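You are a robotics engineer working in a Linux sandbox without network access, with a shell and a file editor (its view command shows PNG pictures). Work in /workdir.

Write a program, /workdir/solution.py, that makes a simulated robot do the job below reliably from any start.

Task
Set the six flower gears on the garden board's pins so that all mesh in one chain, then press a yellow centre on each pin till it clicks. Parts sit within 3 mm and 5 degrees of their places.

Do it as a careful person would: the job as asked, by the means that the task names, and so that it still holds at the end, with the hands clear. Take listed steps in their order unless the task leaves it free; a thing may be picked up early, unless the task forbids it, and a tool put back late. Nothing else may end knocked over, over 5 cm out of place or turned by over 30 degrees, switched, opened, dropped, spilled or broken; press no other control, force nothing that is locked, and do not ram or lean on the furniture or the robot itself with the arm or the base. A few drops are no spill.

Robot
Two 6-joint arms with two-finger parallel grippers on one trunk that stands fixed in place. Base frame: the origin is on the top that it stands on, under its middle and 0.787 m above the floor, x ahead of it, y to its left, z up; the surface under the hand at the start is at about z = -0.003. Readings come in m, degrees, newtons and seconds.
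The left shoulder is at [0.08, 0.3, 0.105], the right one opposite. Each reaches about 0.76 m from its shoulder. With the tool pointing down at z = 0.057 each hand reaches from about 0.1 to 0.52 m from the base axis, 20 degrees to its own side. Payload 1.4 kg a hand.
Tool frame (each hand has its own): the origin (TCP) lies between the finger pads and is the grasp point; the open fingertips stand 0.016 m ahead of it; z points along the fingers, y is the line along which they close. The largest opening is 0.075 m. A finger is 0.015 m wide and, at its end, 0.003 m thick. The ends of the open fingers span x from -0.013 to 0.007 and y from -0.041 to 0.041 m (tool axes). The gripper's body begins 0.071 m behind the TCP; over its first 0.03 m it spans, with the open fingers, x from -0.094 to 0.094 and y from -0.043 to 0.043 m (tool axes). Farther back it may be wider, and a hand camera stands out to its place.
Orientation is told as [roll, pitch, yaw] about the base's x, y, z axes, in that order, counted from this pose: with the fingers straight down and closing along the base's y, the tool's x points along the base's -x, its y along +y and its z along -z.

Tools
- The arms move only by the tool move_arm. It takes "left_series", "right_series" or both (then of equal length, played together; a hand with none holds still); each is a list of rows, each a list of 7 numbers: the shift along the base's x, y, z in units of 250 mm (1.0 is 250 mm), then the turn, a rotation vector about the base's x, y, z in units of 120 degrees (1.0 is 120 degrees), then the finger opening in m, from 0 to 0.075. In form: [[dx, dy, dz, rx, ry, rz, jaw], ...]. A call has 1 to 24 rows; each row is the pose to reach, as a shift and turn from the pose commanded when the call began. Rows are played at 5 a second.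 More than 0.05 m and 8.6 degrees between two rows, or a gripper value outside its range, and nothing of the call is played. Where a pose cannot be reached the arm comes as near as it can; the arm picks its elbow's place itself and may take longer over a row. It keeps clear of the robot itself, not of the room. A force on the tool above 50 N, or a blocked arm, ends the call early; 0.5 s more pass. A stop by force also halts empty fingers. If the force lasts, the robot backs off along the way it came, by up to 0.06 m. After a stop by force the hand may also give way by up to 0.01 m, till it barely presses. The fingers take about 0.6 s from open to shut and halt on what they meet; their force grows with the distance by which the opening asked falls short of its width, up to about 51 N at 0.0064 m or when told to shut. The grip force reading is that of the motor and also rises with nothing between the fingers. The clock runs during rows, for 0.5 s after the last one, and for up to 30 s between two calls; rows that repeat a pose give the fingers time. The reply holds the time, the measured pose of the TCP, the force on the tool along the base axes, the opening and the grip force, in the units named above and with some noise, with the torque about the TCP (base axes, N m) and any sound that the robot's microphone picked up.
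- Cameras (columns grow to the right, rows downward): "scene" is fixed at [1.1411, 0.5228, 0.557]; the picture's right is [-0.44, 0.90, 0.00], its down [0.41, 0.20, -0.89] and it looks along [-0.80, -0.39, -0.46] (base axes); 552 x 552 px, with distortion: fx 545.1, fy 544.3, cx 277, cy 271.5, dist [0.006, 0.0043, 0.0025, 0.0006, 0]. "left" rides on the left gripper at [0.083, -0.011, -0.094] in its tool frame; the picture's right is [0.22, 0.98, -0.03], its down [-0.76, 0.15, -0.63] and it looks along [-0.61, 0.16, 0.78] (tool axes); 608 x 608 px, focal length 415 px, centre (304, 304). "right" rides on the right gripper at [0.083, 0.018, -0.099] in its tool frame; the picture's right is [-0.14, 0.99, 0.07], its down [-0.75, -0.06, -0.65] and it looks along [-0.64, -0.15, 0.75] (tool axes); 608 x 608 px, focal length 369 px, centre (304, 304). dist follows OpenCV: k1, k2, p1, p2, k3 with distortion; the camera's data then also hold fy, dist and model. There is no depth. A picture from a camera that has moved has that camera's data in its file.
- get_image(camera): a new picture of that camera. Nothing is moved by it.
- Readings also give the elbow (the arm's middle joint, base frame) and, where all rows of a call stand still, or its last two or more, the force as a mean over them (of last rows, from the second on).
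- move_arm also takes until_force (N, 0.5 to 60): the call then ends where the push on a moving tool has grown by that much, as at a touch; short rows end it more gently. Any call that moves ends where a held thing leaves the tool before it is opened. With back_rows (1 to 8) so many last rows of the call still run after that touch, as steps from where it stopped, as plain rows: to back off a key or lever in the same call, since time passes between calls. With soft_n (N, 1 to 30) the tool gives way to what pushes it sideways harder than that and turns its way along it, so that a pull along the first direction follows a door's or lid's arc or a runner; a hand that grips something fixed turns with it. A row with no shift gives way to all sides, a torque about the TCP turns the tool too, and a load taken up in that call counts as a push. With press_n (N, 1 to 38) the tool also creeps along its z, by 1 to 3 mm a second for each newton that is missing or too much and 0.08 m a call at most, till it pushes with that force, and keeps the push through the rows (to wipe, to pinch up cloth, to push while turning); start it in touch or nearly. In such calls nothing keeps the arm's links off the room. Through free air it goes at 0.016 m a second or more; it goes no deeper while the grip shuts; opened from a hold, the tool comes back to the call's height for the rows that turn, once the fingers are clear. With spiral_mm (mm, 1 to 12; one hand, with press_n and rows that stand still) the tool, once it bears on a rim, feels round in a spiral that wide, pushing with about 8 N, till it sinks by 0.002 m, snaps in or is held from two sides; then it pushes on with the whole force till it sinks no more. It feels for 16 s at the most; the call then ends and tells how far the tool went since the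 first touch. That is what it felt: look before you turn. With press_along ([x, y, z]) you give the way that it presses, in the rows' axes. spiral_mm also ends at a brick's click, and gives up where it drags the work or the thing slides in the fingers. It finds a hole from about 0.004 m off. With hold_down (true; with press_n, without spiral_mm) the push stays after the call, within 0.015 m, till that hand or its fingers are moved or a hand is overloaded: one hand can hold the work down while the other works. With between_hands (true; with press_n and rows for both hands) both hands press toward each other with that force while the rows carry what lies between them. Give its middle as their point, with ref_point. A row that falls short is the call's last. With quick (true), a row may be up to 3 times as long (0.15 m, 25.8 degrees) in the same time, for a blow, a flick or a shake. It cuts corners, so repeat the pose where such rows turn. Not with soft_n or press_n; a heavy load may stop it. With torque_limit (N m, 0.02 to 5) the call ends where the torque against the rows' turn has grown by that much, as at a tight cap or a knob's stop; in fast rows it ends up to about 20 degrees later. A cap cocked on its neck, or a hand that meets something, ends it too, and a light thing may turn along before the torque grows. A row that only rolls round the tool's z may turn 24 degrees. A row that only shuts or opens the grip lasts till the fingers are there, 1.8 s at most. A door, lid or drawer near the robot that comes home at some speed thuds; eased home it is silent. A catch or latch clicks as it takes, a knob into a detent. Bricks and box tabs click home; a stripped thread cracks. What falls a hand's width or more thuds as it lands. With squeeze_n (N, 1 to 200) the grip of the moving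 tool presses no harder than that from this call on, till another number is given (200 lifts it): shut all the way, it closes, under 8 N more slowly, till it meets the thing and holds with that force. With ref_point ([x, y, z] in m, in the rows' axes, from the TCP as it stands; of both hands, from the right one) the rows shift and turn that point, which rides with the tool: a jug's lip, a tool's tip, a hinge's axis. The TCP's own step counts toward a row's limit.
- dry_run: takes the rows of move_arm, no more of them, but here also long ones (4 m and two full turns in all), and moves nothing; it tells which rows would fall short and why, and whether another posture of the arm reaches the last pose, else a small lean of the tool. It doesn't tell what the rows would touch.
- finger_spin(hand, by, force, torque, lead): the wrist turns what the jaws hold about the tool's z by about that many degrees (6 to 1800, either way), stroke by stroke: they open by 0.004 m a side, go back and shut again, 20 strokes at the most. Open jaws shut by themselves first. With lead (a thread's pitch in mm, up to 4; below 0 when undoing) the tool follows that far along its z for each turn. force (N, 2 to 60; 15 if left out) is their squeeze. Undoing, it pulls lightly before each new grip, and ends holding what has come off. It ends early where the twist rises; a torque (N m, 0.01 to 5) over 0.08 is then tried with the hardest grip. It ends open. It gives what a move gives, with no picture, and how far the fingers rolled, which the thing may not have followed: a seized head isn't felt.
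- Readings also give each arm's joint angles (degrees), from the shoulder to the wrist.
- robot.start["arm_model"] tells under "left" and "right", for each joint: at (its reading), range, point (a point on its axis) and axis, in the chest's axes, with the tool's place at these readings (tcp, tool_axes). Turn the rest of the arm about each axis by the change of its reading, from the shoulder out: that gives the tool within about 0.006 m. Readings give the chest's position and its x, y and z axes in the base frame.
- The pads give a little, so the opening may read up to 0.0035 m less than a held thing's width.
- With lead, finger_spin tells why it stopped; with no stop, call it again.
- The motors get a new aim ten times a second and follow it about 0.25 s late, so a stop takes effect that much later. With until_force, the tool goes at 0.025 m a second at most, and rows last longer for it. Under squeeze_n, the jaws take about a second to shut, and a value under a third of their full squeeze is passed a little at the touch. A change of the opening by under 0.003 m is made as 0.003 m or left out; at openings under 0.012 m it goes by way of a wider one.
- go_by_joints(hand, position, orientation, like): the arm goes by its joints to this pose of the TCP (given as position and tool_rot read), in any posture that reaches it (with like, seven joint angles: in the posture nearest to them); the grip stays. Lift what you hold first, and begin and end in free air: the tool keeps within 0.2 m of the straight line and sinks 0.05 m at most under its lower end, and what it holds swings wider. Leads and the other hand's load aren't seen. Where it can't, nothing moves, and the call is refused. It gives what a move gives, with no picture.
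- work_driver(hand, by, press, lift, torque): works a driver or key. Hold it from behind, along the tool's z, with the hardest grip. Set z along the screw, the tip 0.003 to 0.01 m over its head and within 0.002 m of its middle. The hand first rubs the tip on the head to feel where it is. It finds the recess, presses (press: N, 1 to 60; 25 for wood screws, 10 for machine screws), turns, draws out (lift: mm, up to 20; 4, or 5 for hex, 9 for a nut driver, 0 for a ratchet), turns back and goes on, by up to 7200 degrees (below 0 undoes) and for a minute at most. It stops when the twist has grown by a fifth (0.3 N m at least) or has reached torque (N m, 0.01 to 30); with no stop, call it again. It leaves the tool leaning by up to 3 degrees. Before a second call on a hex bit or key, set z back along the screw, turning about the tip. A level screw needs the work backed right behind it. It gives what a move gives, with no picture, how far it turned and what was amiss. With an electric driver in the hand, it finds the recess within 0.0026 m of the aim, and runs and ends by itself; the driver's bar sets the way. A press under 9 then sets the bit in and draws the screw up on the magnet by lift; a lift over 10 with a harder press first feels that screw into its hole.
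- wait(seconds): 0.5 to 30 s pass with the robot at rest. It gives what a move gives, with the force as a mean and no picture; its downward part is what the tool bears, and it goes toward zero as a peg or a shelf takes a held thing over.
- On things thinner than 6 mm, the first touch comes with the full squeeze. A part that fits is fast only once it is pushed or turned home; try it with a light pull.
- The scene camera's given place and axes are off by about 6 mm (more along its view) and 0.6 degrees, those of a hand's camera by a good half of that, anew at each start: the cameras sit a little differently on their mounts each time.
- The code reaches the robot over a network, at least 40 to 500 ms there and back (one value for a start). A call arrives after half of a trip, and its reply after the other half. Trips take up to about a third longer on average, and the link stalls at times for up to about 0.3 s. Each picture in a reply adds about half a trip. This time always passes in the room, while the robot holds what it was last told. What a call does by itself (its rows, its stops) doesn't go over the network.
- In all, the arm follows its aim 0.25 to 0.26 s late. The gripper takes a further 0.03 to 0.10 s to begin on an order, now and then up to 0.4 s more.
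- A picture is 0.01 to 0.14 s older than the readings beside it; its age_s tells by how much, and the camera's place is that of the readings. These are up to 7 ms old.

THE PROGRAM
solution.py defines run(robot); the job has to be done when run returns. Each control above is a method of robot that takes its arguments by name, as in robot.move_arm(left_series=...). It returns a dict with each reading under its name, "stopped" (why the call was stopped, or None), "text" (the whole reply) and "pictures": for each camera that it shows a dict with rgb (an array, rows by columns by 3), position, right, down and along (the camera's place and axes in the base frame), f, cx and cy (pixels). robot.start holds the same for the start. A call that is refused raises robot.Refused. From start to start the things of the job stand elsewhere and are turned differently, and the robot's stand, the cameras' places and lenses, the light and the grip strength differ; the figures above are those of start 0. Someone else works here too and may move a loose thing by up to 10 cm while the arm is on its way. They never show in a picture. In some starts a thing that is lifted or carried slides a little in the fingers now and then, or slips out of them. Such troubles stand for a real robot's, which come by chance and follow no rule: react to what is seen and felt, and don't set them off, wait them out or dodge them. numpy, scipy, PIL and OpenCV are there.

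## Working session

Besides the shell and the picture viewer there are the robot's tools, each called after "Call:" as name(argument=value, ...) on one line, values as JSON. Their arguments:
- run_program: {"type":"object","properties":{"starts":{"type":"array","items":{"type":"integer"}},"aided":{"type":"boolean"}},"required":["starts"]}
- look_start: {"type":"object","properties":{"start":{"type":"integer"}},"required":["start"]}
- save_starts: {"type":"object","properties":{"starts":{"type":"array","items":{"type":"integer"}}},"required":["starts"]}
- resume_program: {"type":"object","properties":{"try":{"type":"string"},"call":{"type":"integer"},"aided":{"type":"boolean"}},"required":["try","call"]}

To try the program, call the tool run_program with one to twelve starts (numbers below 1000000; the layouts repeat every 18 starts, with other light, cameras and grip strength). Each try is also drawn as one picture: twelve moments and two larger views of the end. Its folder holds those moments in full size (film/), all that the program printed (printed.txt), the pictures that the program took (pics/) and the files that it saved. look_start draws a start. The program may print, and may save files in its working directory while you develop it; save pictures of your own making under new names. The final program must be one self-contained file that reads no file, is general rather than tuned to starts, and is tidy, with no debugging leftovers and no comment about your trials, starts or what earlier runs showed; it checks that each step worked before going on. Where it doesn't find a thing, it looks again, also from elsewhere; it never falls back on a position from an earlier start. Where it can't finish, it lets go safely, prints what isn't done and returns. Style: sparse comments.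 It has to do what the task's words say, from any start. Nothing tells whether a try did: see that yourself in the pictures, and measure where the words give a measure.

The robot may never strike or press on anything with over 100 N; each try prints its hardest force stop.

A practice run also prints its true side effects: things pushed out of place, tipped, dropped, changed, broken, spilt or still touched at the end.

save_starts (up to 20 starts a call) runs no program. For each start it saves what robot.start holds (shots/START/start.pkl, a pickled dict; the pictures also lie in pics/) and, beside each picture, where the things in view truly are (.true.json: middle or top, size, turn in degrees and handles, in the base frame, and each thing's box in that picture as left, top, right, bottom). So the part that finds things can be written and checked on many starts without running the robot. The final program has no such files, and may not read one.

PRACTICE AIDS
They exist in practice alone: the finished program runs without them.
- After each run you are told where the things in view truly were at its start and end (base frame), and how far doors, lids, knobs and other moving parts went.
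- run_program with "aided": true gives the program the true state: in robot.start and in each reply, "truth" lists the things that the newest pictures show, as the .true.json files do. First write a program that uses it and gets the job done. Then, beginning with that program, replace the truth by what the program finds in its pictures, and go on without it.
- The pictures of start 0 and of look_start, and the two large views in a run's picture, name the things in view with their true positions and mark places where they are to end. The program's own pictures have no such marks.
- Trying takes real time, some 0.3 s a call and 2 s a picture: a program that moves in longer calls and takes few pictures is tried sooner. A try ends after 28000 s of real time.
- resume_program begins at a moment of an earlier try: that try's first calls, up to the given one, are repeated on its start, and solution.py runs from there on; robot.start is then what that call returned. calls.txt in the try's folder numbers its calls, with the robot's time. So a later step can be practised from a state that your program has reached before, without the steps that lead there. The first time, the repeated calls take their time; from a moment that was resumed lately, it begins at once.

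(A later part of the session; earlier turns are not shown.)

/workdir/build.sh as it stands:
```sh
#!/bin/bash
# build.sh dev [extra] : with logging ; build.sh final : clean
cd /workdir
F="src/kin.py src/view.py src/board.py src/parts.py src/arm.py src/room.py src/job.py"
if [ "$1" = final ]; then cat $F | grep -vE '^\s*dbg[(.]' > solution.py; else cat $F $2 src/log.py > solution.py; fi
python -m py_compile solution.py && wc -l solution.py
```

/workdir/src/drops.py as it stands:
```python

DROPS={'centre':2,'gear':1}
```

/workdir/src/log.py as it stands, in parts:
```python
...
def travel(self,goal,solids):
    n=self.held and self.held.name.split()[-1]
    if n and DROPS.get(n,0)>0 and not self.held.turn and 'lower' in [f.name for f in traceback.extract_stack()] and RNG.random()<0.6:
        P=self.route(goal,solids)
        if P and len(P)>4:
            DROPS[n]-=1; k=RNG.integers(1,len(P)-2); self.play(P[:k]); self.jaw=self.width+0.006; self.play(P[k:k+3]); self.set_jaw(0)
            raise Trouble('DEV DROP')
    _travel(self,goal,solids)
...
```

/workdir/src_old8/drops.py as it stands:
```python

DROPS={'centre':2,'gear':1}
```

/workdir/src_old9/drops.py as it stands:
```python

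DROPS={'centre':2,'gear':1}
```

View /workdir/v/a.png

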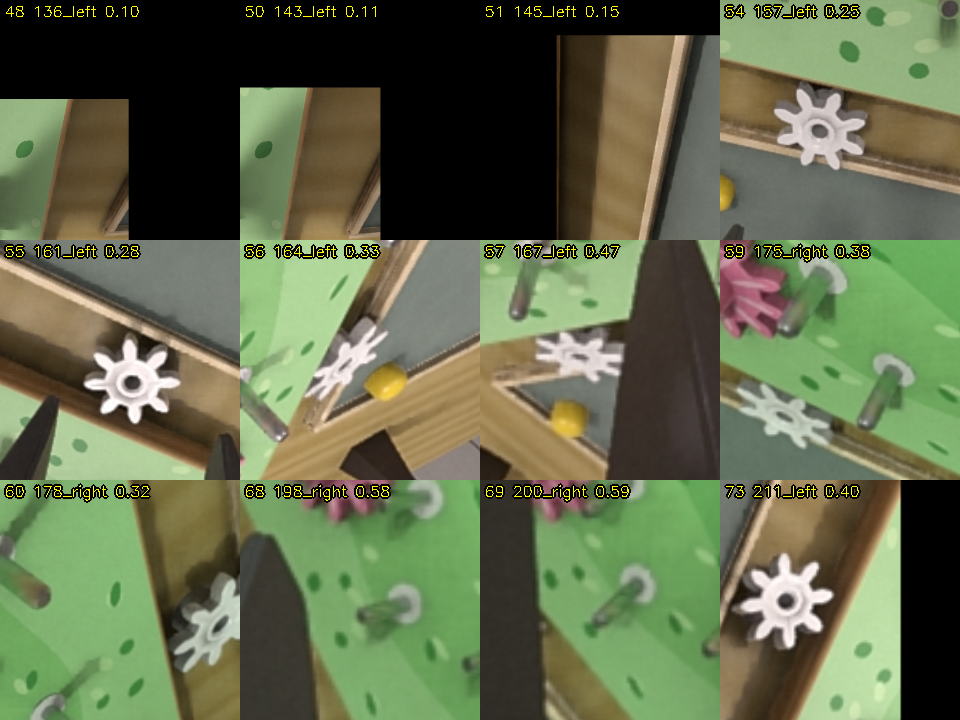

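```bash
cd /workdir && cat src/room.py
```

```text
# ---------------------------------------------------------------- what is on the table

SWIVEL = np.eye(6)[0]
NEAR_SWEEP, FAR_SWEEP = np.array([0, -18, 94, 83, 58, 110.0]), np.array([0, 15, 55, 80, 120, -105.0])
SWEEP = [NEAR_SWEEP + SWIVEL * a for a in range(-100, 39, 23)] + [FAR_SWEEP + SWIVEL * a for a in range(55, -26, -20)]
PARKED = np.array([-25, -8, 80, 80, 90, 0.0])
MAST = solid((0.02, 0), 1.0, 0.05)
RIM_HEIGHT = 11 * MM


def table_grid(step):
    return np.stack(np.meshgrid(np.arange(-0.05, 0.85, step), np.arange(-0.85, 0.85, step)), -1)


def mosaic(views, images, grid, z):
    """The mean of images over the views, laid on the level z."""
    total, weight = 0, 0.3
    for view, image in zip(views, images):
        uv = view.project(flat3(grid, z))
        seen = view.sees(uv)[..., None]
        total, weight = total + sample(image, uv).reshape(grid.shape[:2] + (-1,)) * seen, weight + seen
    return (total / weight).astype(np.float32)


def blobs(image, radius):
    """How far each place stands out from its surroundings, along the line where it does so least."""
    smooth, ways = blur(image, radius / 3), np.round(circle(8)[:4, :2] * 1.6 * radius).astype(int)
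    return smooth - np.max([np.roll(smooth, way, (0, 1)) + np.roll(smooth, -way, (0, 1)) for way in ways], axis=0) / 2


def tall_things(views, table):
    """Heights over a grid of what stands up: places that, seen from any side, hide the table behind them."""
    grid = table_grid(0.008)

    def shades():
        return (np.log(blur(view.smooth, 2) + 25) for view in views)

    def layer(images, z):
        spots = [view.project(flat3(grid, z)) for view in views]
        return (np.array([sample(image, uv) for image, uv in zip(images, spots)]),
                np.array([view.sees(uv) for view, uv in zip(views, spots)]))

    def middle(colours, seen):
        ranked = np.sort(np.where(seen[..., None], colours, 9), axis=0)
        return np.take_along_axis(ranked, (seen.sum(0) // 2)[None, ..., None], 0)[0]

    def differs(change):
        return length(change - 0.7 * change.mean(-1, keepdims=True))

    colours, seen = layer(shades(), table)
    gains = np.zeros((len(views), 1, 1, 3), np.float32)
    for _ in range(4):
        ground = middle(colours - gains, seen)
        gains[:, 0, 0] = [np.median((c - ground)[s], axis=0) if s.any() else np.zeros(3) for c, s in zip(colours, seen)]
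    odd = []
    for view, shade, gain in zip(views, shades(), gains):
        pixels = np.stack(np.meshgrid(*map(np.arange, view.size)), -1)
        cells = (view.on_plane(pixels, table)[..., :2] - grid[0, 0]) / 0.008
        odd.append(np.clip(differs(shade - gain - sample(ground, cells)) / 0.1 - 1, 0, 1))
    levels, evidence = np.arange(0.04, 0.24, 0.012), []
    for level in levels:
        values, seen = layer(odd, table + level)
        evidence.append(blur((values * seen).sum(0) / (seen.sum(0) + 1), 0.8) - 0.42)
    standing = np.cumsum(evidence, axis=0)
    heights = levels[(standing >= 0.9 * standing.max(0)).argmax(0)]
    return grid, heights * (standing[:5].max(0) > 0.3) * (standing.max(0) > 0.6)


def count_near(pose, others, distance):
    return sum(length((pose - other)[:2, 3]) < distance for other in others)


def part_solids(part, pose):
    hulls = [apply(pose, hull) for hull in part.hulls()]
    return [solid(h.mean(0), h[:, 2].max(), length((h - h.mean(0))[:, :2]).max()) for h in hulls]


class Item:
    """A gear or centre: pose is where it lies, if that is known; seat is its pose on the board once it is on a pin."""

    def __init__(self, part):
        self.kind, self.part, self.pose, self.seat = part, part, None, None
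        self.last_place, self.walls, self.failed_yaws = None, [], []
        self.missed = self.put_down = self.sought = False

    def lose(self, place, put_down=False):
        self.pose, self.seat, self.last_place, self.failed_yaws = None, None, place, []
        self.put_down, self.sought = put_down, False

    def hindrance(self, yaw, lean):
        """A cost for gripping across a rim, in a way that has failed, or with the camera too low to see the item."""
        across = sum(np.clip(3 * abs(wrap(yaw - wall, 180)) - 15, 0, 70) for wall in self.walls)
        failed = sum(max(70 - 2 * abs(wrap(yaw - bad, 180)), 0) for bad in self.failed_yaws)
        behind_rim = any(abs(wrap(wall - yaw)) > 120 for wall in self.walls)
        return across + failed + 4 * max(lean - (10 if self.missed else 25 if behind_rim else 90), 0)


class Room:
    def __init__(self, arms):
        self.arms, self.board, self.sights = arms, None, []
        self.table, self.items, self.mirages, self.vacated = 0.0, [], [], []
        self.clutter, self.lowest_look = [], 0.25

    def placed(self, without=()):
        """The items whose places are known, with their poses."""
        poses = [(item, item.pose if item.seat is None else self.board.pose @ item.seat) for item in self.items]
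        return [(item, pose) for item, pose in poses if pose is not None and item not in without]

    def solids(self, without=()):
        board, found = self.board, [MAST, solid((0, 0), self.table - 0.003, 2)] + self.clutter
        if board:
            found.append(solid(board.pose[:, 3], board.pose[2, 3], 0.004, board.half, bearing(board.pose[:, 0])))
            found += [solid(p, p[2] + board.pin_height, PIN_RADIUS) for p in apply(board.pose, board.pins)]
        return found + [s for item, pose in self.placed(without) for s in part_solids(item.part, pose)]

    def ground(self, place):
        """The point under place where a part would lie: on a seated gear, the board, the table or a tray."""
        discs = [pose[2, 3] + DISC for item, pose in self.placed() if item.seat is not None
                 and isinstance(item.part, Gear) and length(place[:2] - pose[:2, 3]) < item.part.radius]
        level = self.board.pose[2, 3] if self.board.beyond(place) < 0 else self.table + 0.003
        return flat3(place, max(discs, default=level))

    def free_spots(self, item):
        """Level places where item can be put down: where gears lay, and on the board."""
        board, solids = self.board, self.solids([item])
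        spots = self.vacated + list(apply(board.pose, box(*[np.linspace(-h, h, 7) for h in board.half - 0.02], (0,))))
        ring = np.c_[np.vstack([circle(24) * r for r in np.linspace(0, item.part.radius + 0.01, 7)]), np.zeros(7 * 24)]
        return [spot for spot in spots if clearance(ring + [*spot + UP * 4 * MM, 0], solids) > 0]

    def singled_out(self, view, item):
        """The view without the other items of that kind, and without the rims that may stand before item."""
        view, place = copy(view), flat3(item.pose[:3, 3], self.table)
        rim = box((item.part.radius, 0.04), (-0.03, 0.03), (0, RIM_HEIGHT))
        hulls = [apply(pose, hull) for other, pose in self.placed([item]) if other.kind is item.kind
                 for hull in other.part.hulls()]
        hulls += [apply(frame(spin(wall), place), rim) for wall in item.walls
                  if abs(wrap(wall - bearing(view.pose[:3, 3] - place))) < 75]
        view.hide([apply(inv(view.pose), hull) for hull in hulls])
        return view

    def screened(self, view, pose):
        """The view without the pins, hubs and centres that stand between the camera and a part at pose."""
        board, view = self.board, copy(view)
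        hulls = [apply(board.pose, cylinder(PIN_RADIUS, HUB_TOP, board.pin_height) + pin) for pin in board.pins]
        hulls += [apply(place, hull) for item, place in self.placed() if length((place - pose)[:3, 3]) > 12 * MM
                  for hull in item.part.hulls()[isinstance(item.part, Gear):]]
        view.hide([apply(inv(view.pose), hull) for hull in hulls if hull[:, 2].max() > pose[2, 3] + 12 * MM
                   and length(hull.mean(0) - view.pose[:3, 3]) < length((pose - view.pose)[:3, 3])])
        return view

    def handiest(self, place=None):
        """The arms, led by the one nearest to place or, with no place, the one that is out at work."""
        if place is None:
            return sorted(self.arms, key=lambda arm: -length(arm.q - PARKED))
        return sorted(self.arms, key=lambda arm: length(place - arm.chain.foot))

    def park(self, arm):
        if np.abs(arm.q - PARKED).max() > 5:
            arm.travel(PARKED, self.solids())

    def go(self, arm, posture, without=()):
        for other in self.arms:
            if other is not arm:
                self.park(other)
        arm.travel(posture, self.solids(without))

    def sweep(self, arm):
        """Views of all the table on the arm's side; each sweep takes them from other places than the one before."""
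        views, shift = [], (0, 9, -7)[arm.sweeps % 3]
        arm.sweeps += 1
        for posture in SWEEP + shift * SWIVEL:
            if arm.route(posture, self.solids()):
                self.go(arm, posture)
                views.append(arm.look())
        return views

    def peer(self, arm, target, roll, nearest):
        """A view of target, from no nearer than nearest, with the wrist rolled; None if there is no place for it."""
        gripper, solids, yaw = arm.gripper(), self.solids(), bearing(target - arm.chain.foot)
        for farther, aside, lean, sideways in product((0, 0.05, 0.1, 0.16, 0.24), (0, 0.25, -0.25),
                                                      range(0, 41, 10), (0.2, 0)):
            axes = tool_axes(yaw, lean) @ rot([sideways * roll * RAD, 0, 0]) @ spin(roll)
            sight = unit(np.array([aside, -0.3, 1])) * (nearest + farther)
            goal = frame(axes, target - axes @ apply(arm.mount, sight))
            if goal[2, 3] > self.lowest_look and (goal @ arm.mount)[2, 3] - target[2] > 0.5 * length(sight):
                q = arm.posture(goal)
                if q is not None and clearance(arm.balls(q, gripper), solids) > 0.03 and arm.route(q, solids):
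                    self.go(arm, q)
                    return arm.look()
        return None

    def spot_board(self, views):
        """The board's rough place: where most of the table is green."""
        grid = table_grid(0.01)
        green = blur(mosaic(views, (looks_green(v).astype(np.float32) for v in views), grid, BOARD_HEIGHT), 6)
        if green.max() < 0.15:
            raise Trouble("the garden board isn't in view")
        return flat3(grid.reshape(-1, 2)[green.argmax()], BOARD_HEIGHT)

    def map_board(self, views, spot):
        """Starts the map from the fullest view of the board and adds the others."""
        rectangles = sorted(((*print_rectangle(v, spot), v) for v in views), key=lambda r: -r[0])
        rectangles = [r for r in rectangles if r[0] > 0.15 * rectangles[0][0]]
        if not rectangles:
            raise Trouble("the garden board isn't in view")
        full = [r for r in rectangles if r[0] > 0.9 * rectangles[0][0]]
        _, pose, scale, first = min(full, key=lambda r: length(r[3].pose[:3, 3] - spot))
        board = self.board = Board(pose, scale)
        sight = board.locate(first, board.locate(first, inv(pose) @ first.pose, 0.02, 5).camera, 0.015, 4)
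        board.absorb(sight)
        self.sights, waiting = [sight], [r[3] for r in rectangles if r[3] is not first]
        for shift, turn in ((0.03, 5), (0.01, 2)):
            waiting = [view for view in waiting if not self.add_sight(view, shift, turn)]
            board.adjust(self.sights, 2)
            self.calibrate()

    def add_sight(self, view, shift, turn):
        board = self.board
        view.update()
        sight = board.recognise(view, board.pose, shift, turn)
        if not sight:
            return False
        board.absorb(sight)
        self.sights.append(sight)
        if len(self.sights) in (2, 4, 7):
            board.adjust(self.sights, 1)
        return True

    def calibrate(self):
        """Fits the arms' errors and the board's size so that all sights agree on one level board."""
        count = len(Chain.ERROR_SPREAD)
        spread = np.r_[Chain.ERROR_SPREAD, Chain.ERROR_SPREAD, 0.01, 0.1]
        doubt = np.array([np.hypot(board_doubt(s), np.r_[[0.4 * MM + 0.001 * length(s.camera[:3, 3])] * 3, [0.002] * 3])
                          for s in self.sights])

        def residuals(y):
            x, poses = y * spread, []
            for s in self.sights:
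                arm, seen = s.view.arm, inv(s.camera)
                error = x[self.arms.index(arm) * count:][:count]
                seen[:3, 3] *= 1 + x[-1]
                T = arm.chain.true_pose(s.view.q, error) @ arm.mount @ seen
                poses.append(np.r_[T[:3, 3] - UP * (0.02 + x[-2]), T[2, :2], bearing(T[:3, 0]) * RAD])
            poses = np.array(poses)
            # Only changes from sight to sight count sideways, so a board that was moved makes one outlier.
            slides = wrap(np.diff(poses, axis=0), 2 * math.pi) / np.hypot(doubt[1:], doubt[:-1])
            # In its first posture a tool lies within a few millimetres of where it is read.
            firsts = [(arm.chain.true_pose(arm.first, x[k * count:][:count]) - arm.chain.forward(arm.first)[0])[:3, 3]
                      for k, arm in enumerate(self.arms)]
            data = np.r_[(poses / doubt)[:, 2:5].ravel(), slides[:, [0, 1, 5]].ravel()]
            return data, np.r_[y, np.ravel(firsts) / 0.004]

        y = np.r_[self.arms[0].error, self.arms[1].error, 0, 0] / spread
        y, _ = fit(lambda y: (residuals(y)[0] / 6, y), y, 4, 1e-3)
        y, _ = fit(residuals, y, 6, 1e-3)
        dbg('calibrate', len(self.sights), residuals(y)[0].std())
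        x = y * spread
        self.arms[0].error, self.arms[1].error = x[:count], x[count:2 * count]
        self.board.rescale(1 + x[-1])
        self.board.pose[2, 3] = 0.02 + x[-2]
        for s in self.sights:
            s.camera[:3, 3] *= 1 + x[-1]
            s.view.update()
        self.board.place(self.sights[-1])

    def find(self, views, part, hints):
        """The places where the views show such a part, best first; hints are where one was lost."""
        grid, found, single = table_grid(0.003), [], isinstance(part, Gear)
        colour = mosaic(views, (part.colour(view) for view in views), grid, self.table + 0.014)[..., 0]
        distance = np.min([length(grid - view.pose[:2, 3]) for view in views], axis=0)
        spots = maxima(blobs(colour, part.radius / 0.003) / (1 + (distance / 0.4) ** 4), 0.02, 7)
        for place in hints + [grid[row, col] for col, row in spots[:5 if single and not hints else 20]]:
            match = self.confirm(views, part, frame(None, self.ground(flat3(place))), 1 + bool(hints))
            if match and all(length((match.pose - other.pose)[:2, 3]) > 1.5 * part.radius for other in found):
                found.append(match)
            if match and single and match.quality > 0.6:
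                return [match]
        return sorted(found, key=lambda f: -f.quality)

    def confirm(self, views, part, guess, loose):
        def handicap(view):
            hidden = 1 - view.sees(view.project(apply(guess, circle(12) * (part.radius + 0.01)))).mean()
            way = view.pose[:3, 3] - guess[:3, 3]
            return way @ way / way[2] + hidden + (hidden > 0.5)

        fits = []
        for view in sorted((v for v in views if handicap(v) < 1.3), key=handicap)[:3]:
            match = part.locate(view, Guess(view, guess, (0.016, 0.016, 0.004), part.rocking), loose)
            fits.append(Record(**vars(match), view=view) if match else Record(quality=0))
            if len(fits) == 2 and max(f.quality for f in fits) < 0.4:
                break
        fits.sort(key=lambda f: -f.quality)
        quality = np.mean([f.quality for f in fits[:2]]) if fits else 0
        if quality < 0.3:
            return None
        part, view, top = fits[0].part, fits[0].view, self.board.pose[2, 3] + self.board.pin_height
        pose = view.between(fits[0].pose, self.table, top)
        pose = view.between(pose, self.ground(pose[:3, 3])[2] - 3 * MM, top)
        return Record(part=part, pose=pose, quality=quality, walls=part.walls(view, pose))

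    def renew(self, views):
        """Updates where the loose items lie."""
        def in_view(pose):
            return any(v.sees(v.project(pose[:3, 3]), 30) and length((v.pose - pose)[:3, 3]) < 0.45 for v in views)

        loose, views = [item for item in self.items if item.seat is None], [copy(view) for view in views]
        for view in views:
            view.hide([apply(inv(view.pose) @ pose, item.part.hulls()[-1]) for item, pose in self.placed(loose)])
        for part in dict.fromkeys(item.kind for item in loose):
            mine = [item for item in loose if item.kind is part]
            found = self.find(views, part, [i.last_place for i in mine if i.pose is None and i.last_place is not None])
            dbg('found', part.name, [(round(float(f.quality), 2), f.part.turn) for f in found[:8]])
            taken = [self.board.pose @ item.seat for item in self.items if item.seat is not None and item.kind is part]
            taken += [item.pose for item in loose
                      if part is self.cap and item.kind is not part and item.pose is not None]
            options = [f for f in found if f.quality > part.fair + 0.05 * count_near(f.pose, self.mirages, 0.012)]
            options += [Record(**vars(i), quality=0.65 if in_view(i.pose) else 2) for i in mine if i.pose is not None]
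            for item in mine:
                item.pose, item.last_place = None, item.last_place if item.pose is None else item.pose[:3, 3]
            for option in sorted(options, key=lambda o: -o.quality):
                if mine and not count_near(option.pose, taken, 1.5 * part.radius):
                    place = option.pose[:3, 3]
                    item = min(mine, key=lambda i: math.inf if i.last_place is None else length(i.last_place - place))
                    mine.remove(item)
                    item.part, item.pose, item.walls = option.part, option.pose, option.walls
                    item.missed = count_near(item.pose, self.mirages, 0.012) > 0
                    taken.append(item.pose)

    def seek(self, lost):
        """Looks for any of the lost items: round their last places, then all over the table."""
        views = []
        for item in lost:
            item.sought = True
        for place in [item.last_place for item in lost if item.last_place is not None] + [None]:
            for arm in self.handiest(place):
                more = self.sweep(arm) if place is None else [self.peer(arm, place, roll, 0.28) for roll in (-80, 80)]
                if any(more):
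                    views += filter(None, more)
                    self.renew(views)
                if any(item.pose is not None for item in lost):
                    return
        raise Trouble(f"the {lost[0].part.name} is nowhere to be seen")

    def seek_board(self):
        board = self.board
        for arm, roll in product(self.handiest(), (80, -80, 0, 50, -50)):
            view = self.peer(arm, board.pose[:3, 3], roll, 0.33)
            if view is None:
                continue
            view.hide(arm.held_hulls())
            area, pose, _ = print_rectangle(view, board.pose[:3, 3])
            if area:
                yaw = bearing(board.pose[:, 0])
                pose = frame(spin(yaw + wrap(bearing(pose[:, 0]) - yaw, 90)), pose[:3, 3])
                for guess in [board.pose] + [pose @ frame(spin(turn)) for turn in (0, 180, 90, -90)]:
                    sight = board.recognise(view, guess, 0.03, 5)
                    if sight:
                        dbg('board found', view.number, len(sight.seen), len(sight.uv))
                        return board.place(sight)
                board.pose = pose
        raise Trouble("the garden board isn't in view")

    def survey(self):
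        self.board = None
        for arm in self.arms:
            arm.play(arm.steps([arm.aim, arm.lifted(arm.q, 0.2, 1), arm.lifted(arm.q, 0.3, 1)], 0.035))
        views = self.sweep(self.arms[0]) + self.sweep(self.arms[1])
        spot = self.spot_board(views)
        views += filter(None, [self.peer(arm, spot, roll, 0.33)
                               for arm in self.arms[::-1] for roll in (-100, -65, 65, 100)])
        self.map_board(views, spot)
        board = self.board
        board.choose_pins(self.sights)
        self.table = board.pose[2, 3] - BOARD_HEIGHT * board.pin_height / PIN_HEIGHT
        for view in views:
            view.update()
        self.gears, self.cap = [Gear(colour, board.part_scale()) for colour in board.colours], Cap(board.part_scale())
        self.items = [Item(part) for part in self.gears + [self.cap] * len(board.pins)]
        self.renew(views)
        self.find_clutter(views)

    def find_clutter(self, views):
        grid, heights = tall_things(views, self.table)
        cells = flat3(grid)
        known = self.board.beyond(cells) < 0.012
        for item in self.items:
            if item.pose is not None:
                known |= length(cells - flat3(item.pose[:3, 3])) < item.part.radius + 0.015
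        for arm in self.arms:
            known |= length(cells - arm.chain.foot) < 0.09
        count, labels = cv2.connectedComponents(((heights > 0) & ~known).astype(np.uint8))
        self.clutter, self.lowest_look = [], 0.1
        for cell in (labels == k for k in range(1, count)):
            centre, size, angle = cv2.minAreaRect(grid[cell].astype(np.float32))
            if cell.sum() >= 4:
                self.clutter.append(solid(centre, self.table + np.percentile(heights[cell], 70), 0.006,
                                          np.array(size) / 2, angle))
        dbg('clutter', np.round(self.clutter, 2)[:, [0, 1, 2, 4, 5]].tolist() if self.clutter else '')
```

```bash
cd /workdir && cat src/parts.py
```

```text
# ---------------------------------------------------------------- gears and centres

MODULE = 5 * MM
DISC, HUB_TOP, HUB_RADIUS, BORE_RADIUS = 7.4 * MM, 20.2 * MM, 10.95 * MM, 4.35 * MM
CRANK_ARM, CRANK_RADIUS, CRANK_TOP = 28 * MM, 5.7 * MM, 34 * MM
TOOTH = np.array([[-6.25, 3.0], [0.0, 3.2], [4.0, 1.1]]) * MM
STRIPE = np.array([12.2, -1.3, 1.35]) * MM
CAP_RADIUS, CAP_WALL, CAP_TOP = 10.5 * MM, 10 * MM, 17 * MM
GEARS = {"white": (8, None), "blue": (10, 213), "pink": (11, 326), "orange": (12, 22), "purple": (14, 270),
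         "red": (16, 355)}
CRANKED = "red"
# The tilts at which a fallen centre comes to rest, and by how much one grip tips it back.
RIGHTING = {86: 71, 126: 40, 180: 88}
STRIPE_EDGE, TOP_EDGE, OUTLINE, HUB_EDGE, BORE_EDGE = range(5)


def hue_match(view, hue, width):
    return np.exp(-(((view.hue - hue + 180) % 360 - 180) / width) ** 4)


class Guess:
    """A part's likely pose in the camera's frame; it may be off by reach along axes and by tilt (rad) about them."""

    def __init__(self, view, pose, reach, tilt, axes=np.eye(3)):
        self.pose, self.axes = inv(view.pose) @ pose, view.pose[:3, :3].T @ axes
        self.reach, self.tilt = np.array(reach), tilt
        self.pixels_per_mm = view.f[0] * MM / length(self.pose[:3, 3])

    def shifts(self, step, most=1.0):
        spans = np.minimum(self.reach[:2], most)
        return box(*[np.linspace(-s, s, 2 * math.ceil(s / step) + 1) for s in spans], (0,)) @ self.axes.T

    def misfit(self, pose):
        tilt = self.pose[:3, :2] @ (pose[:3, 2] @ self.pose[:3, 1::-1] * [-1, 1])
        return np.r_[(pose - self.pose)[:3, 3] @ self.axes / self.reach, tilt @ self.axes / self.tilt]


class Gear:
    fair, rocking, tip_gap, turn, lying = 0.5, 0.18, 3.5 * MM, 0, False

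    def __init__(self, colour, scale):
        self.name, self.scale = colour + " gear", scale
        self.teeth, self.hue = GEARS[colour]
        self.crank = colour == CRANKED
        self.step = 2 * math.pi / self.teeth
        pitch = self.teeth * MODULE / 2
        self.radius, self.height = (pitch + TOOTH[2, 0]) * scale[0], HUB_TOP * scale[2]
        self.grip_width, self.grip_floor, self.seat_height = 2 * HUB_RADIUS * scale[0], DISC * scale[2], 1.5 * MM
        self.opening = self.grip_width + 16 * MM
        flank = TOOTH + [pitch, 0]
        self.outline = self.around(np.vstack([flank * [1, -1], flank[::-1]]))
        self.posts = [cylinder(HUB_RADIUS, DISC, HUB_TOP) * scale]
        if self.crank:
            self.posts.append(cylinder(CRANK_RADIUS, DISC, CRANK_TOP, CRANK_ARM) * scale)

        middle, half = (pitch + STRIPE[1] + STRIPE[0]) / 2, (pitch + STRIPE[1] - STRIPE[0]) / 2
        a = np.arange(0, 360, 30) * RAD
        stripe = self.around(np.c_[middle + half * np.cos(a), STRIPE[2] * np.sin(a)], DISC)
        stripe_way = self.around(np.c_[-half * np.sin(a), STRIPE[2] * np.cos(a)])
        side = np.roll(self.outline, -1, 0) - self.outline
        tip = np.arange(len(side)) % 6 == 2
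        rim = np.vstack([(self.outline + t * side)[m] for t, m in ((0.3, ~tip), (0.7, ~tip), (0.5, tip))])
        rim_way = np.vstack([side[~tip], side[~tip], side[tip]])
        ring, ring_way = circle(24), circle(24, math.pi / 2)
        groups = [(stripe, stripe_way, STRIPE_EDGE), (rim + UP * DISC * scale, rim_way, TOP_EDGE),
                  (rim, rim_way, OUTLINE), ((ring * HUB_RADIUS + UP * HUB_TOP) * scale, ring_way, HUB_EDGE),
                  ((ring * BORE_RADIUS + UP * (HUB_TOP - MM)) * scale, ring_way, BORE_EDGE)]
        self.edge = np.vstack([g[0] for g in groups])
        self.way = np.vstack([g[1] / np.linalg.norm(g[1], axis=1, keepdims=True) for g in groups])
        self.group = np.concatenate([[g[2]] * len(g[0]) for g in groups])

        between = np.array([math.cos(self.step / 2), math.sin(self.step / 2)])
        self.probes = [self.around([[middle + k * half, 0] for k in (-0.5, 0.1, 0.65)], DISC),
                       self.around([[pitch + 2 * MM, 0]], DISC),
                       self.around([between * (pitch + MM), [pitch + 8 * MM, 0]], DISC),
                       (circle(5) * 2 * MM + UP * (HUB_TOP - MM)) * scale]

    def around(self, xy, z=0.0):
        return np.vstack([flat3(xy, z) @ rot(UP * k * self.step).T for k in range(self.teeth)]) * self.scale

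    def hulls(self):
        return [cylinder(self.radius * 1.02, 0, self.grip_floor)] + self.posts

    def colour(self, view):
        if self.hue is None:
            low = view.smooth.min(2)
            return np.clip(np.log((low + 10) / blur(low + 10, 25)) * 3, 0, 1) * np.clip(2.5 - 7 * view.sat, 0, 1)
        floor = {22: 0.4, 355: 0.35}.get(self.hue, 0.15)
        return hue_match(view, self.hue, 17 if floor > 0.2 else 26) * np.clip((view.sat - floor) / 0.25, 0, 1)

    def walls(self, view, pose):
        return []

    def stripes(self, view):
        """An image in which the petals' stripes are bright."""
        r, g, b = cv2.split(np.log(view.smooth + 25))
        return 4 * ((r + g) / 2 - b) if self.hue is None else {213: r, 22: b}.get(self.hue, g)

    def search(self, view, guess, tilts):
        """Likely poses near the guess, by a template's score."""
        size = guess.pixels_per_mm
        stripes, colour, shade = self.stripes(view), blur(self.colour(view), 0.8 * size), np.log(view.val + 10)
        ridge = np.clip((blur(stripes, 0.9 * size) - blur(stripes, 2.5 * size)) / 0.12, -1, 1)
        hole = np.clip((blur(shade, 5 * size) - blur(shade, 1.5 * size)) / 0.2, -1, 1)
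        maps = [m * view.clear for m in (ridge, 0.5 * colour - 0.25, 0.25 - 0.5 * colour, 0.2 * hole)]

        def best(centre, spins, shifts):
            R = np.array([centre[:3, :3] @ rot(UP * s) for s in spins])
            score = 0
            for image, points in zip(maps, self.probes):
                p = (points @ R.transpose(0, 2, 1) + centre[:3, 3]).astype(np.float32)
                score = score + sample(image, view.pixels(p[:, None] + shifts[:, None].astype(np.float32))).mean(2)
            i, j = np.unravel_index(score.argmax(), score.shape)
            return score[i, j], frame(R[i], centre[:3, 3] + shifts[j])

        spins = (np.arange(8) - 4) / 8 * self.step
        found = [best(guess.pose, spins, guess.shifts(1.6 * MM))]
        for tilt in tilts:
            level, reach = (found[0][1], 6 * MM) if length(tilt) < 0.3 else (guess.pose, 16 * MM)
            found.append(best(level @ frame(rot(tilt), UP * self.radius * length(tilt)),
                              spins, guess.shifts(1.6 * MM, reach)))
        found.sort(key=lambda f: -f[0])
        return [best(p, spins[1:] / 4, guess.shifts(0.7 * MM, 1.4 * MM))[1] for _, p in found[:3]]

    def turn_to_crank(self, view, pose):
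        wood = hue_match(view, 38, 24) * (view.sat > 0.2) * view.clear
        post = np.array([[CRANK_ARM, 0, z] for z in np.linspace(DISC + 2 * MM, CRANK_TOP, 9)]) * self.scale
        side = unit(np.cross(pose[:3, 2], pose[:3, 3])) * CRANK_RADIUS * self.scale[0]
        lanes = np.array([-1.5, -0.6, 0, 0.6, 1.5])[:, None, None] * side
        weights = np.outer([-3, 2, 2, 2, -3], np.linspace(2, 0.3, 9))
        options = [pose @ frame(rot(UP * k * self.step)) for k in range(self.teeth)]
        return max(options, key=lambda p: (sample(wood, view.pixels(apply(p, post) + lanes)) * weights).sum())

    def refine(self, view, start, guess):
        stripes, colour, size, x = self.stripes(view), self.colour(view), guess.pixels_per_mm, np.zeros(11)
        for reach, noise in ((max(3, 2 * size), 1.0), (max(2.5, 1.2 * size), 0.6), (2, 0.4), (2, 0.4)):
            pose = nudged(start, x)
            uv, n = view.normals(apply(pose, self.edge), -self.way @ pose[:3, :3].T)
            body = np.zeros(view.clear.shape, np.uint8)
            for z in np.linspace(0, self.grip_floor, 9):
                cv2.fillPoly(body, [np.round(view.pixels(apply(pose, self.outline + UP * z))).astype(np.int32)], 1)
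            posts = [grow(view.cover([apply(pose, p)]), 2) for p in self.posts]
            use = view.sees(uv) & ((self.group >= HUB_EDGE) | ~view.lookup(posts[0], uv))
            use &= (self.group != OUTLINE) | ~view.lookup(body > 0, uv + 2 * n)
            if self.crank:
                use &= ~view.lookup(posts[1], uv)
            if use.mean() < 0.25 or use[self.group == STRIPE_EDGE].mean() < 0.1:
                return None
            uv, n, group, points = uv[use], n[use], self.group[use], self.edge[use]
            steps = np.arange(-reach, reach + 0.1, 0.25)
            line, half = uv[:, None] + steps[:, None] * n[:, None], 0.8 * n[:, None]
            inner, outer = sample(view.smooth, line - half), sample(view.smooth, line + half)
            response = np.linalg.norm(inner - outer, axis=2) / (inner.mean((1, 2)) + 20)[:, None]
            for kind, image in ((STRIPE_EDGE, stripes), (BORE_EDGE, -view.val),
                                (OUTLINE, colour if self.hue else None)):
                if image is not None:
                    rows = group == kind
                    fall = sample(image, (line - half)[rows]) - sample(image, (line + half)[rows])
                    response[rows] = fall if kind == STRIPE_EDGE and not self.hue else response[rows] * (fall > 0)
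            offset, height = peak(response, steps)
            good = (height > 0.06) & (np.abs(offset) < reach - 0.4)
            edge = uv + offset[:, None] * n
            sigma = noise * np.array([1, 1.5, 2, 1.5, 1.5])[group]

            def residuals(y):
                moved = nudged(start, y)
                miss = ((view.pixels(apply(moved, points)) - edge) * n).sum(1) + y[6:][group]
                return (miss / sigma)[good], np.r_[guess.misfit(moved), y[6:] / 0.3]

            x, _ = fit(residuals, x, 3)
        close = np.zeros(len(good), bool)
        close[good] = np.abs(residuals(x)[0] * sigma[good]) < 0.45 + 0.12 * size
        quality = (close[group == STRIPE_EDGE].mean() + close[group != STRIPE_EDGE].mean()) / 2
        return Record(part=self, pose=view.pose @ nudged(start, x), quality=quality, seen=use.mean())

    def locate(self, view, guess, loose=0):
        """The gear's match near the guess, or None; it may lie on a rim if loose is 1, on anything if it is 2."""
        slope = 5.5 * MM / self.radius
        on_rim = np.vstack([circle(8) * slope, circle(4) * slope / 2])
        steep = np.vstack([circle(9) * 0.35, circle(12) * 0.55])
        best = None
        for options in ([], on_rim, steep)[:1 + loose]:
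            for pose in self.search(view, guess, options):
                if self.crank and loose:
                    pose = self.turn_to_crank(view, pose)
                found = self.refine(view, pose, guess)
                if found and (best is None or found.quality > best.quality):
                    best = found
            if best and best.quality > 0.7:
                break
        return best


class Cap:
    """A centre in one of the ways it can rest: turn is its tilt from upright, the dome going toward x."""
    name, crank = "yellow centre", False
    fair, rocking, tip_gap = 0.55, 0.01, 2 * MM

    def __init__(self, scale, turn=0, forms=None):
        self.turn, self.lying, self.forms = turn, 0 < turn < 180, forms or [self]
        self.radius, self.tall = CAP_RADIUS * scale[0], CAP_TOP * scale[2]
        self.grip_width, self.grip_floor, self.seat_height = 2 * self.radius, 0.0, 22.5 * MM * scale[2]
        dome = [(CAP_RADIUS * math.cos(a), CAP_WALL + (CAP_TOP - CAP_WALL) * math.sin(a))
                for a in np.linspace(0, 1.5, 10)]
        self.shape = np.vstack([circle(48) * r + UP * z for r, z in [(CAP_RADIUS, 0.0)] + dome]) * scale
        self.body = self.resting(turn)
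        self.skin = apply(self.body, self.shape)
        self.opening, self.height = self.grip_width + 12 * MM, self.skin[:, 2].max()
        if not turn:
            self.forms += [Cap(scale, other, self.forms) for other in RIGHTING]

    def resting(self, turn):
        R = rot([0, turn * RAD, 0])
        return frame(R, flat3(-R[:, 2] * self.tall / 2, -(self.shape @ R[2]).min()))

    def hulls(self):
        return [self.skin[::3]]

    def colour(self, view):
        return hue_match(view, 50, 20) * view.sat

    def walls(self, view, pose):
        """Bearings from the centre to straight edges that run close by it, such as a tray's rim."""
        view, shade, out = copy(view), np.log(view.smooth + 20), circle(72)[:, None, None]
        view.hide([apply(inv(view.pose) @ pose, self.skin)])
        lines = pose[:3, 3] + MM * (5 * UP + out * np.arange(9, 22)[:, None, None]
                                    + np.cross(UP, out) * np.arange(-27, 28, 3)[:, None])
        inner, outer = (view.project(lines + side * MM * out) for side in (-1.2, 1.2))
        seen = view.sees(inner) & view.sees(outer)
        step = np.ma.array(sample(shade, outer) - sample(shade, inner), mask=np.stack([~seen] * 3, -1))
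        strength = (length(np.ma.median(step, axis=2).filled(0)) * (seen.sum(2) > 7)).max(1)
        strongest = np.max([np.roll(strength, k) for k in range(-10, 11)], axis=0)
        return (5 * np.flatnonzero((strength == strongest) & (strength > 0.3))).tolist()

    def edges(self, view, pose):
        """Points on the outline, and their pixels and normals."""
        uv = view.pixels(apply(pose, self.skin))
        hull = cv2.convexHull(uv.astype(np.float32), returnPoints=False)[:, 0]
        hull = np.r_[hull, hull[0]]
        way = np.r_[0, np.cumsum(length(np.diff(uv[hull], axis=0)))]
        points = np.array([np.interp(np.arange(48) * way[-1] / 48, way, c) for c in self.skin[hull].T]).T
        return points, *view.normals(apply(pose, points),
                                     unit(np.roll(points, -1, 0) - np.roll(points, 1, 0)) @ pose[:3, :3].T)

    def search(self, view, guess, colour):
        _, uv, n = self.edges(view, guess.pose)
        shifts, middle = guess.shifts(MM), apply(guess.pose, UP * self.height / 2)
        zoom = middle[2] / (middle + shifts)[:, 2, None, None]
        uv = view.pixels(middle + shifts)[:, None] + (uv - view.pixels(middle)) * zoom
        gap = (0.6 + 0.6 * guess.pixels_per_mm) * n
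        across, along = (length(sample(view.smooth, uv - g) - sample(view.smooth, uv + g))
                         for g in (gap, gap[:, ::-1] * [1, -1]))
        contrast = np.clip(5 * (sample(colour, uv - gap) - sample(colour, uv + gap)), -1, 1)
        score = (contrast + (across - along) / (across + along + 8)) * view.sees(uv)
        return frame(None, shifts[score.sum(1).argmax()]) @ guess.pose

    def refine(self, view, guess, colour, holes):
        start, size, x = self.search(view, guess, colour), guess.pixels_per_mm, np.zeros(6)
        for span in (2 + size, 2 + size / 2, 2):
            points, uv, n = self.edges(view, nudged(start, x))
            steps = np.arange(-span, span + 0.1, 0.25)
            line, half = uv[:, None] + steps[:, None] * n[:, None], 0.8 * n[:, None]
            fall = sample(colour, line - 4 * half) - sample(colour, line + 4 * half)
            across, along = (length(sample(view.smooth, line - h) - sample(view.smooth, line + h))
                             for h in (half, half[..., ::-1] * [1, -1]))
            if self.turn:
                # The chamfer round the open end is a strong edge too, but the colour goes on beyond it.
                across += 180 * (sample(colour, line - half) - sample(colour, line + half))
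            offset, height = peak(np.maximum(across - along, 0) * np.clip(0.6 + 3 * fall, 0, 1), steps)
            use = view.sees(uv)
            good = use & (height > 2) & (np.abs(offset) < span - 0.4)
            if good.sum() < 10:
                return None
            edge = uv + offset[:, None] * n

            def residuals(y):
                miss = ((view.pixels(apply(nudged(start, y), points)) - edge) * n).sum(1)
                return miss[good] / 0.7, np.r_[guess.misfit(nudged(start, y)), y[5] / (0.2 if self.lying else 1e-3)]

            x, _ = fit(residuals, x, 3)
        close = np.zeros(len(good))
        close[good] = np.exp(-(residuals(x)[0] * 0.7 / (0.7 + 0.12 * size)) ** 2)
        filled = np.clip(sample(colour, 0.5 * (uv + uv.mean(0)))[use].mean() / 0.4, 0, 1)
        body = nudged(start, x) @ self.body
        bore_shows = unit(body[:3, 3]) @ body[:3, 2]
        if bore_shows > 0.3:
            filled *= np.interp(sample(holes, view.pixels(apply(body, circle(6) * 2 * MM))).mean(),
                                (0.15, 0.4), (0.6, 1.1))
        elif bore_shows < 0.1:
            inside = np.vstack([uv + share * (uv.mean(0) - uv) for share in (0.5, 0.7, 0.9)])
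            filled *= np.interp((sample(holes, inside) * view.sees(inside)).max(), (0.35, 0.5), (1, 0.6))
        return Record(part=self, pose=view.pose @ nudged(start, x), quality=filled * close[use].mean(), seen=use.mean())

    def locate(self, view, guess, loose=0):
        """The match of a centre near the guess, or None; a loose one may lie any way up."""
        filled = cv2.morphologyEx(view.val, cv2.MORPH_CLOSE, np.ones((2 * int(4.5 * guess.pixels_per_mm) + 3,) * 2))
        images = self.colour(view), 1 - (view.val + 5) / (filled + 5)
        first = self.refine(view, guess, *images)
        if not (loose and first and first.quality > 0.15):
            return first
        reach = (8 * MM, 8 * MM, 3 * MM)
        others = [form.refine(view, Guess(view, first.pose @ frame(spin(yaw)), reach, self.rocking), *images)
                  for form in self.forms for yaw in (range(0, 360, 30) if form.lying else (0,))]
        return max(filter(None, [first] + others),
                   key=lambda m: m.quality * (1 if m.part is self else m.seen * min(m.quality + 0.1, 0.9)))
```

```bash
cd /workdir; ls -d runs/*/ | wc -l; grep -H "slipped out" runs/*/printed.txt | sed 's/runs\///;s/\/printed.txt:The//;s/ has slipped.*//' | while read r rest; do d=$(grep -c "DEV DROP" runs/$r/dbg.txt 2>/dev/null); n=$(grep -c "of the gears" runs/$r/printed.txt); echo "$r $rest dev=$d gearsfail=$n"; done | grep " gear " ; echo; grep -l "left the tool" runs/*/dbg.txt runs/*/printed.txt | wc -l
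```

```text
164
024_start104 purple gear dev=3 gearsfail=0
024_start104 purple gear dev=3 gearsfail=0
024_start104 pink gear dev=3 gearsfail=0
024_start112 purple gear dev=3 gearsfail=0
024_start112 purple gear dev=3 gearsfail=0
024_start112 purple gear dev=3 gearsfail=0
024_start113 pink gear dev=3 gearsfail=0
024_start113 orange gear dev=3 gearsfail=0
024_start113 orange gear dev=3 gearsfail=0
024_start114 purple gear dev=3 gearsfail=0
024_start114 pink gear dev=3 gearsfail=0
024_start114 white gear dev=3 gearsfail=0
024_start115 purple gear dev=3 gearsfail=0
024_start115 purple gear dev=3 gearsfail=0
024_start115 purple gear dev=3 gearsfail=0
024_start116 purple gear dev=3 gearsfail=0
024_start116 purple gear dev=3 gearsfail=0
024_start116 pink gear dev=3 gearsfail=0
026_start133 red gear dev=0 gearsfail=0
028_start132 purple gear dev=3 gearsfail=0
028_start143 purple gear dev=3 gearsfail=0
028_start145 pink gear dev=3 gearsfail=0
028_start146 pink gear dev=3 gearsfail=0
028_start147 purple gear dev=3 gearsfail=0
028_start148 white gear dev=1 gearsfail=0
028_start149 orange gear dev=2 gearsfail=0
028_start150 pink gear dev=3 gearsfail=0
037_start183 white gear dev= gearsfail=1

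12
```

```bash
cd /workdir && sed -i "s/n=self.held and self.held.name.split()\[-1\]/n=self.held and next((w for w in self.held.name.split() if w in DROPS),None)/" src/log.py && printf "\nDROPS={'centre':3,'white':2,'blue':1}\n" > src/drops.py && ./build.sh dev src/drops.py
```

```text
2172 solution.py
```

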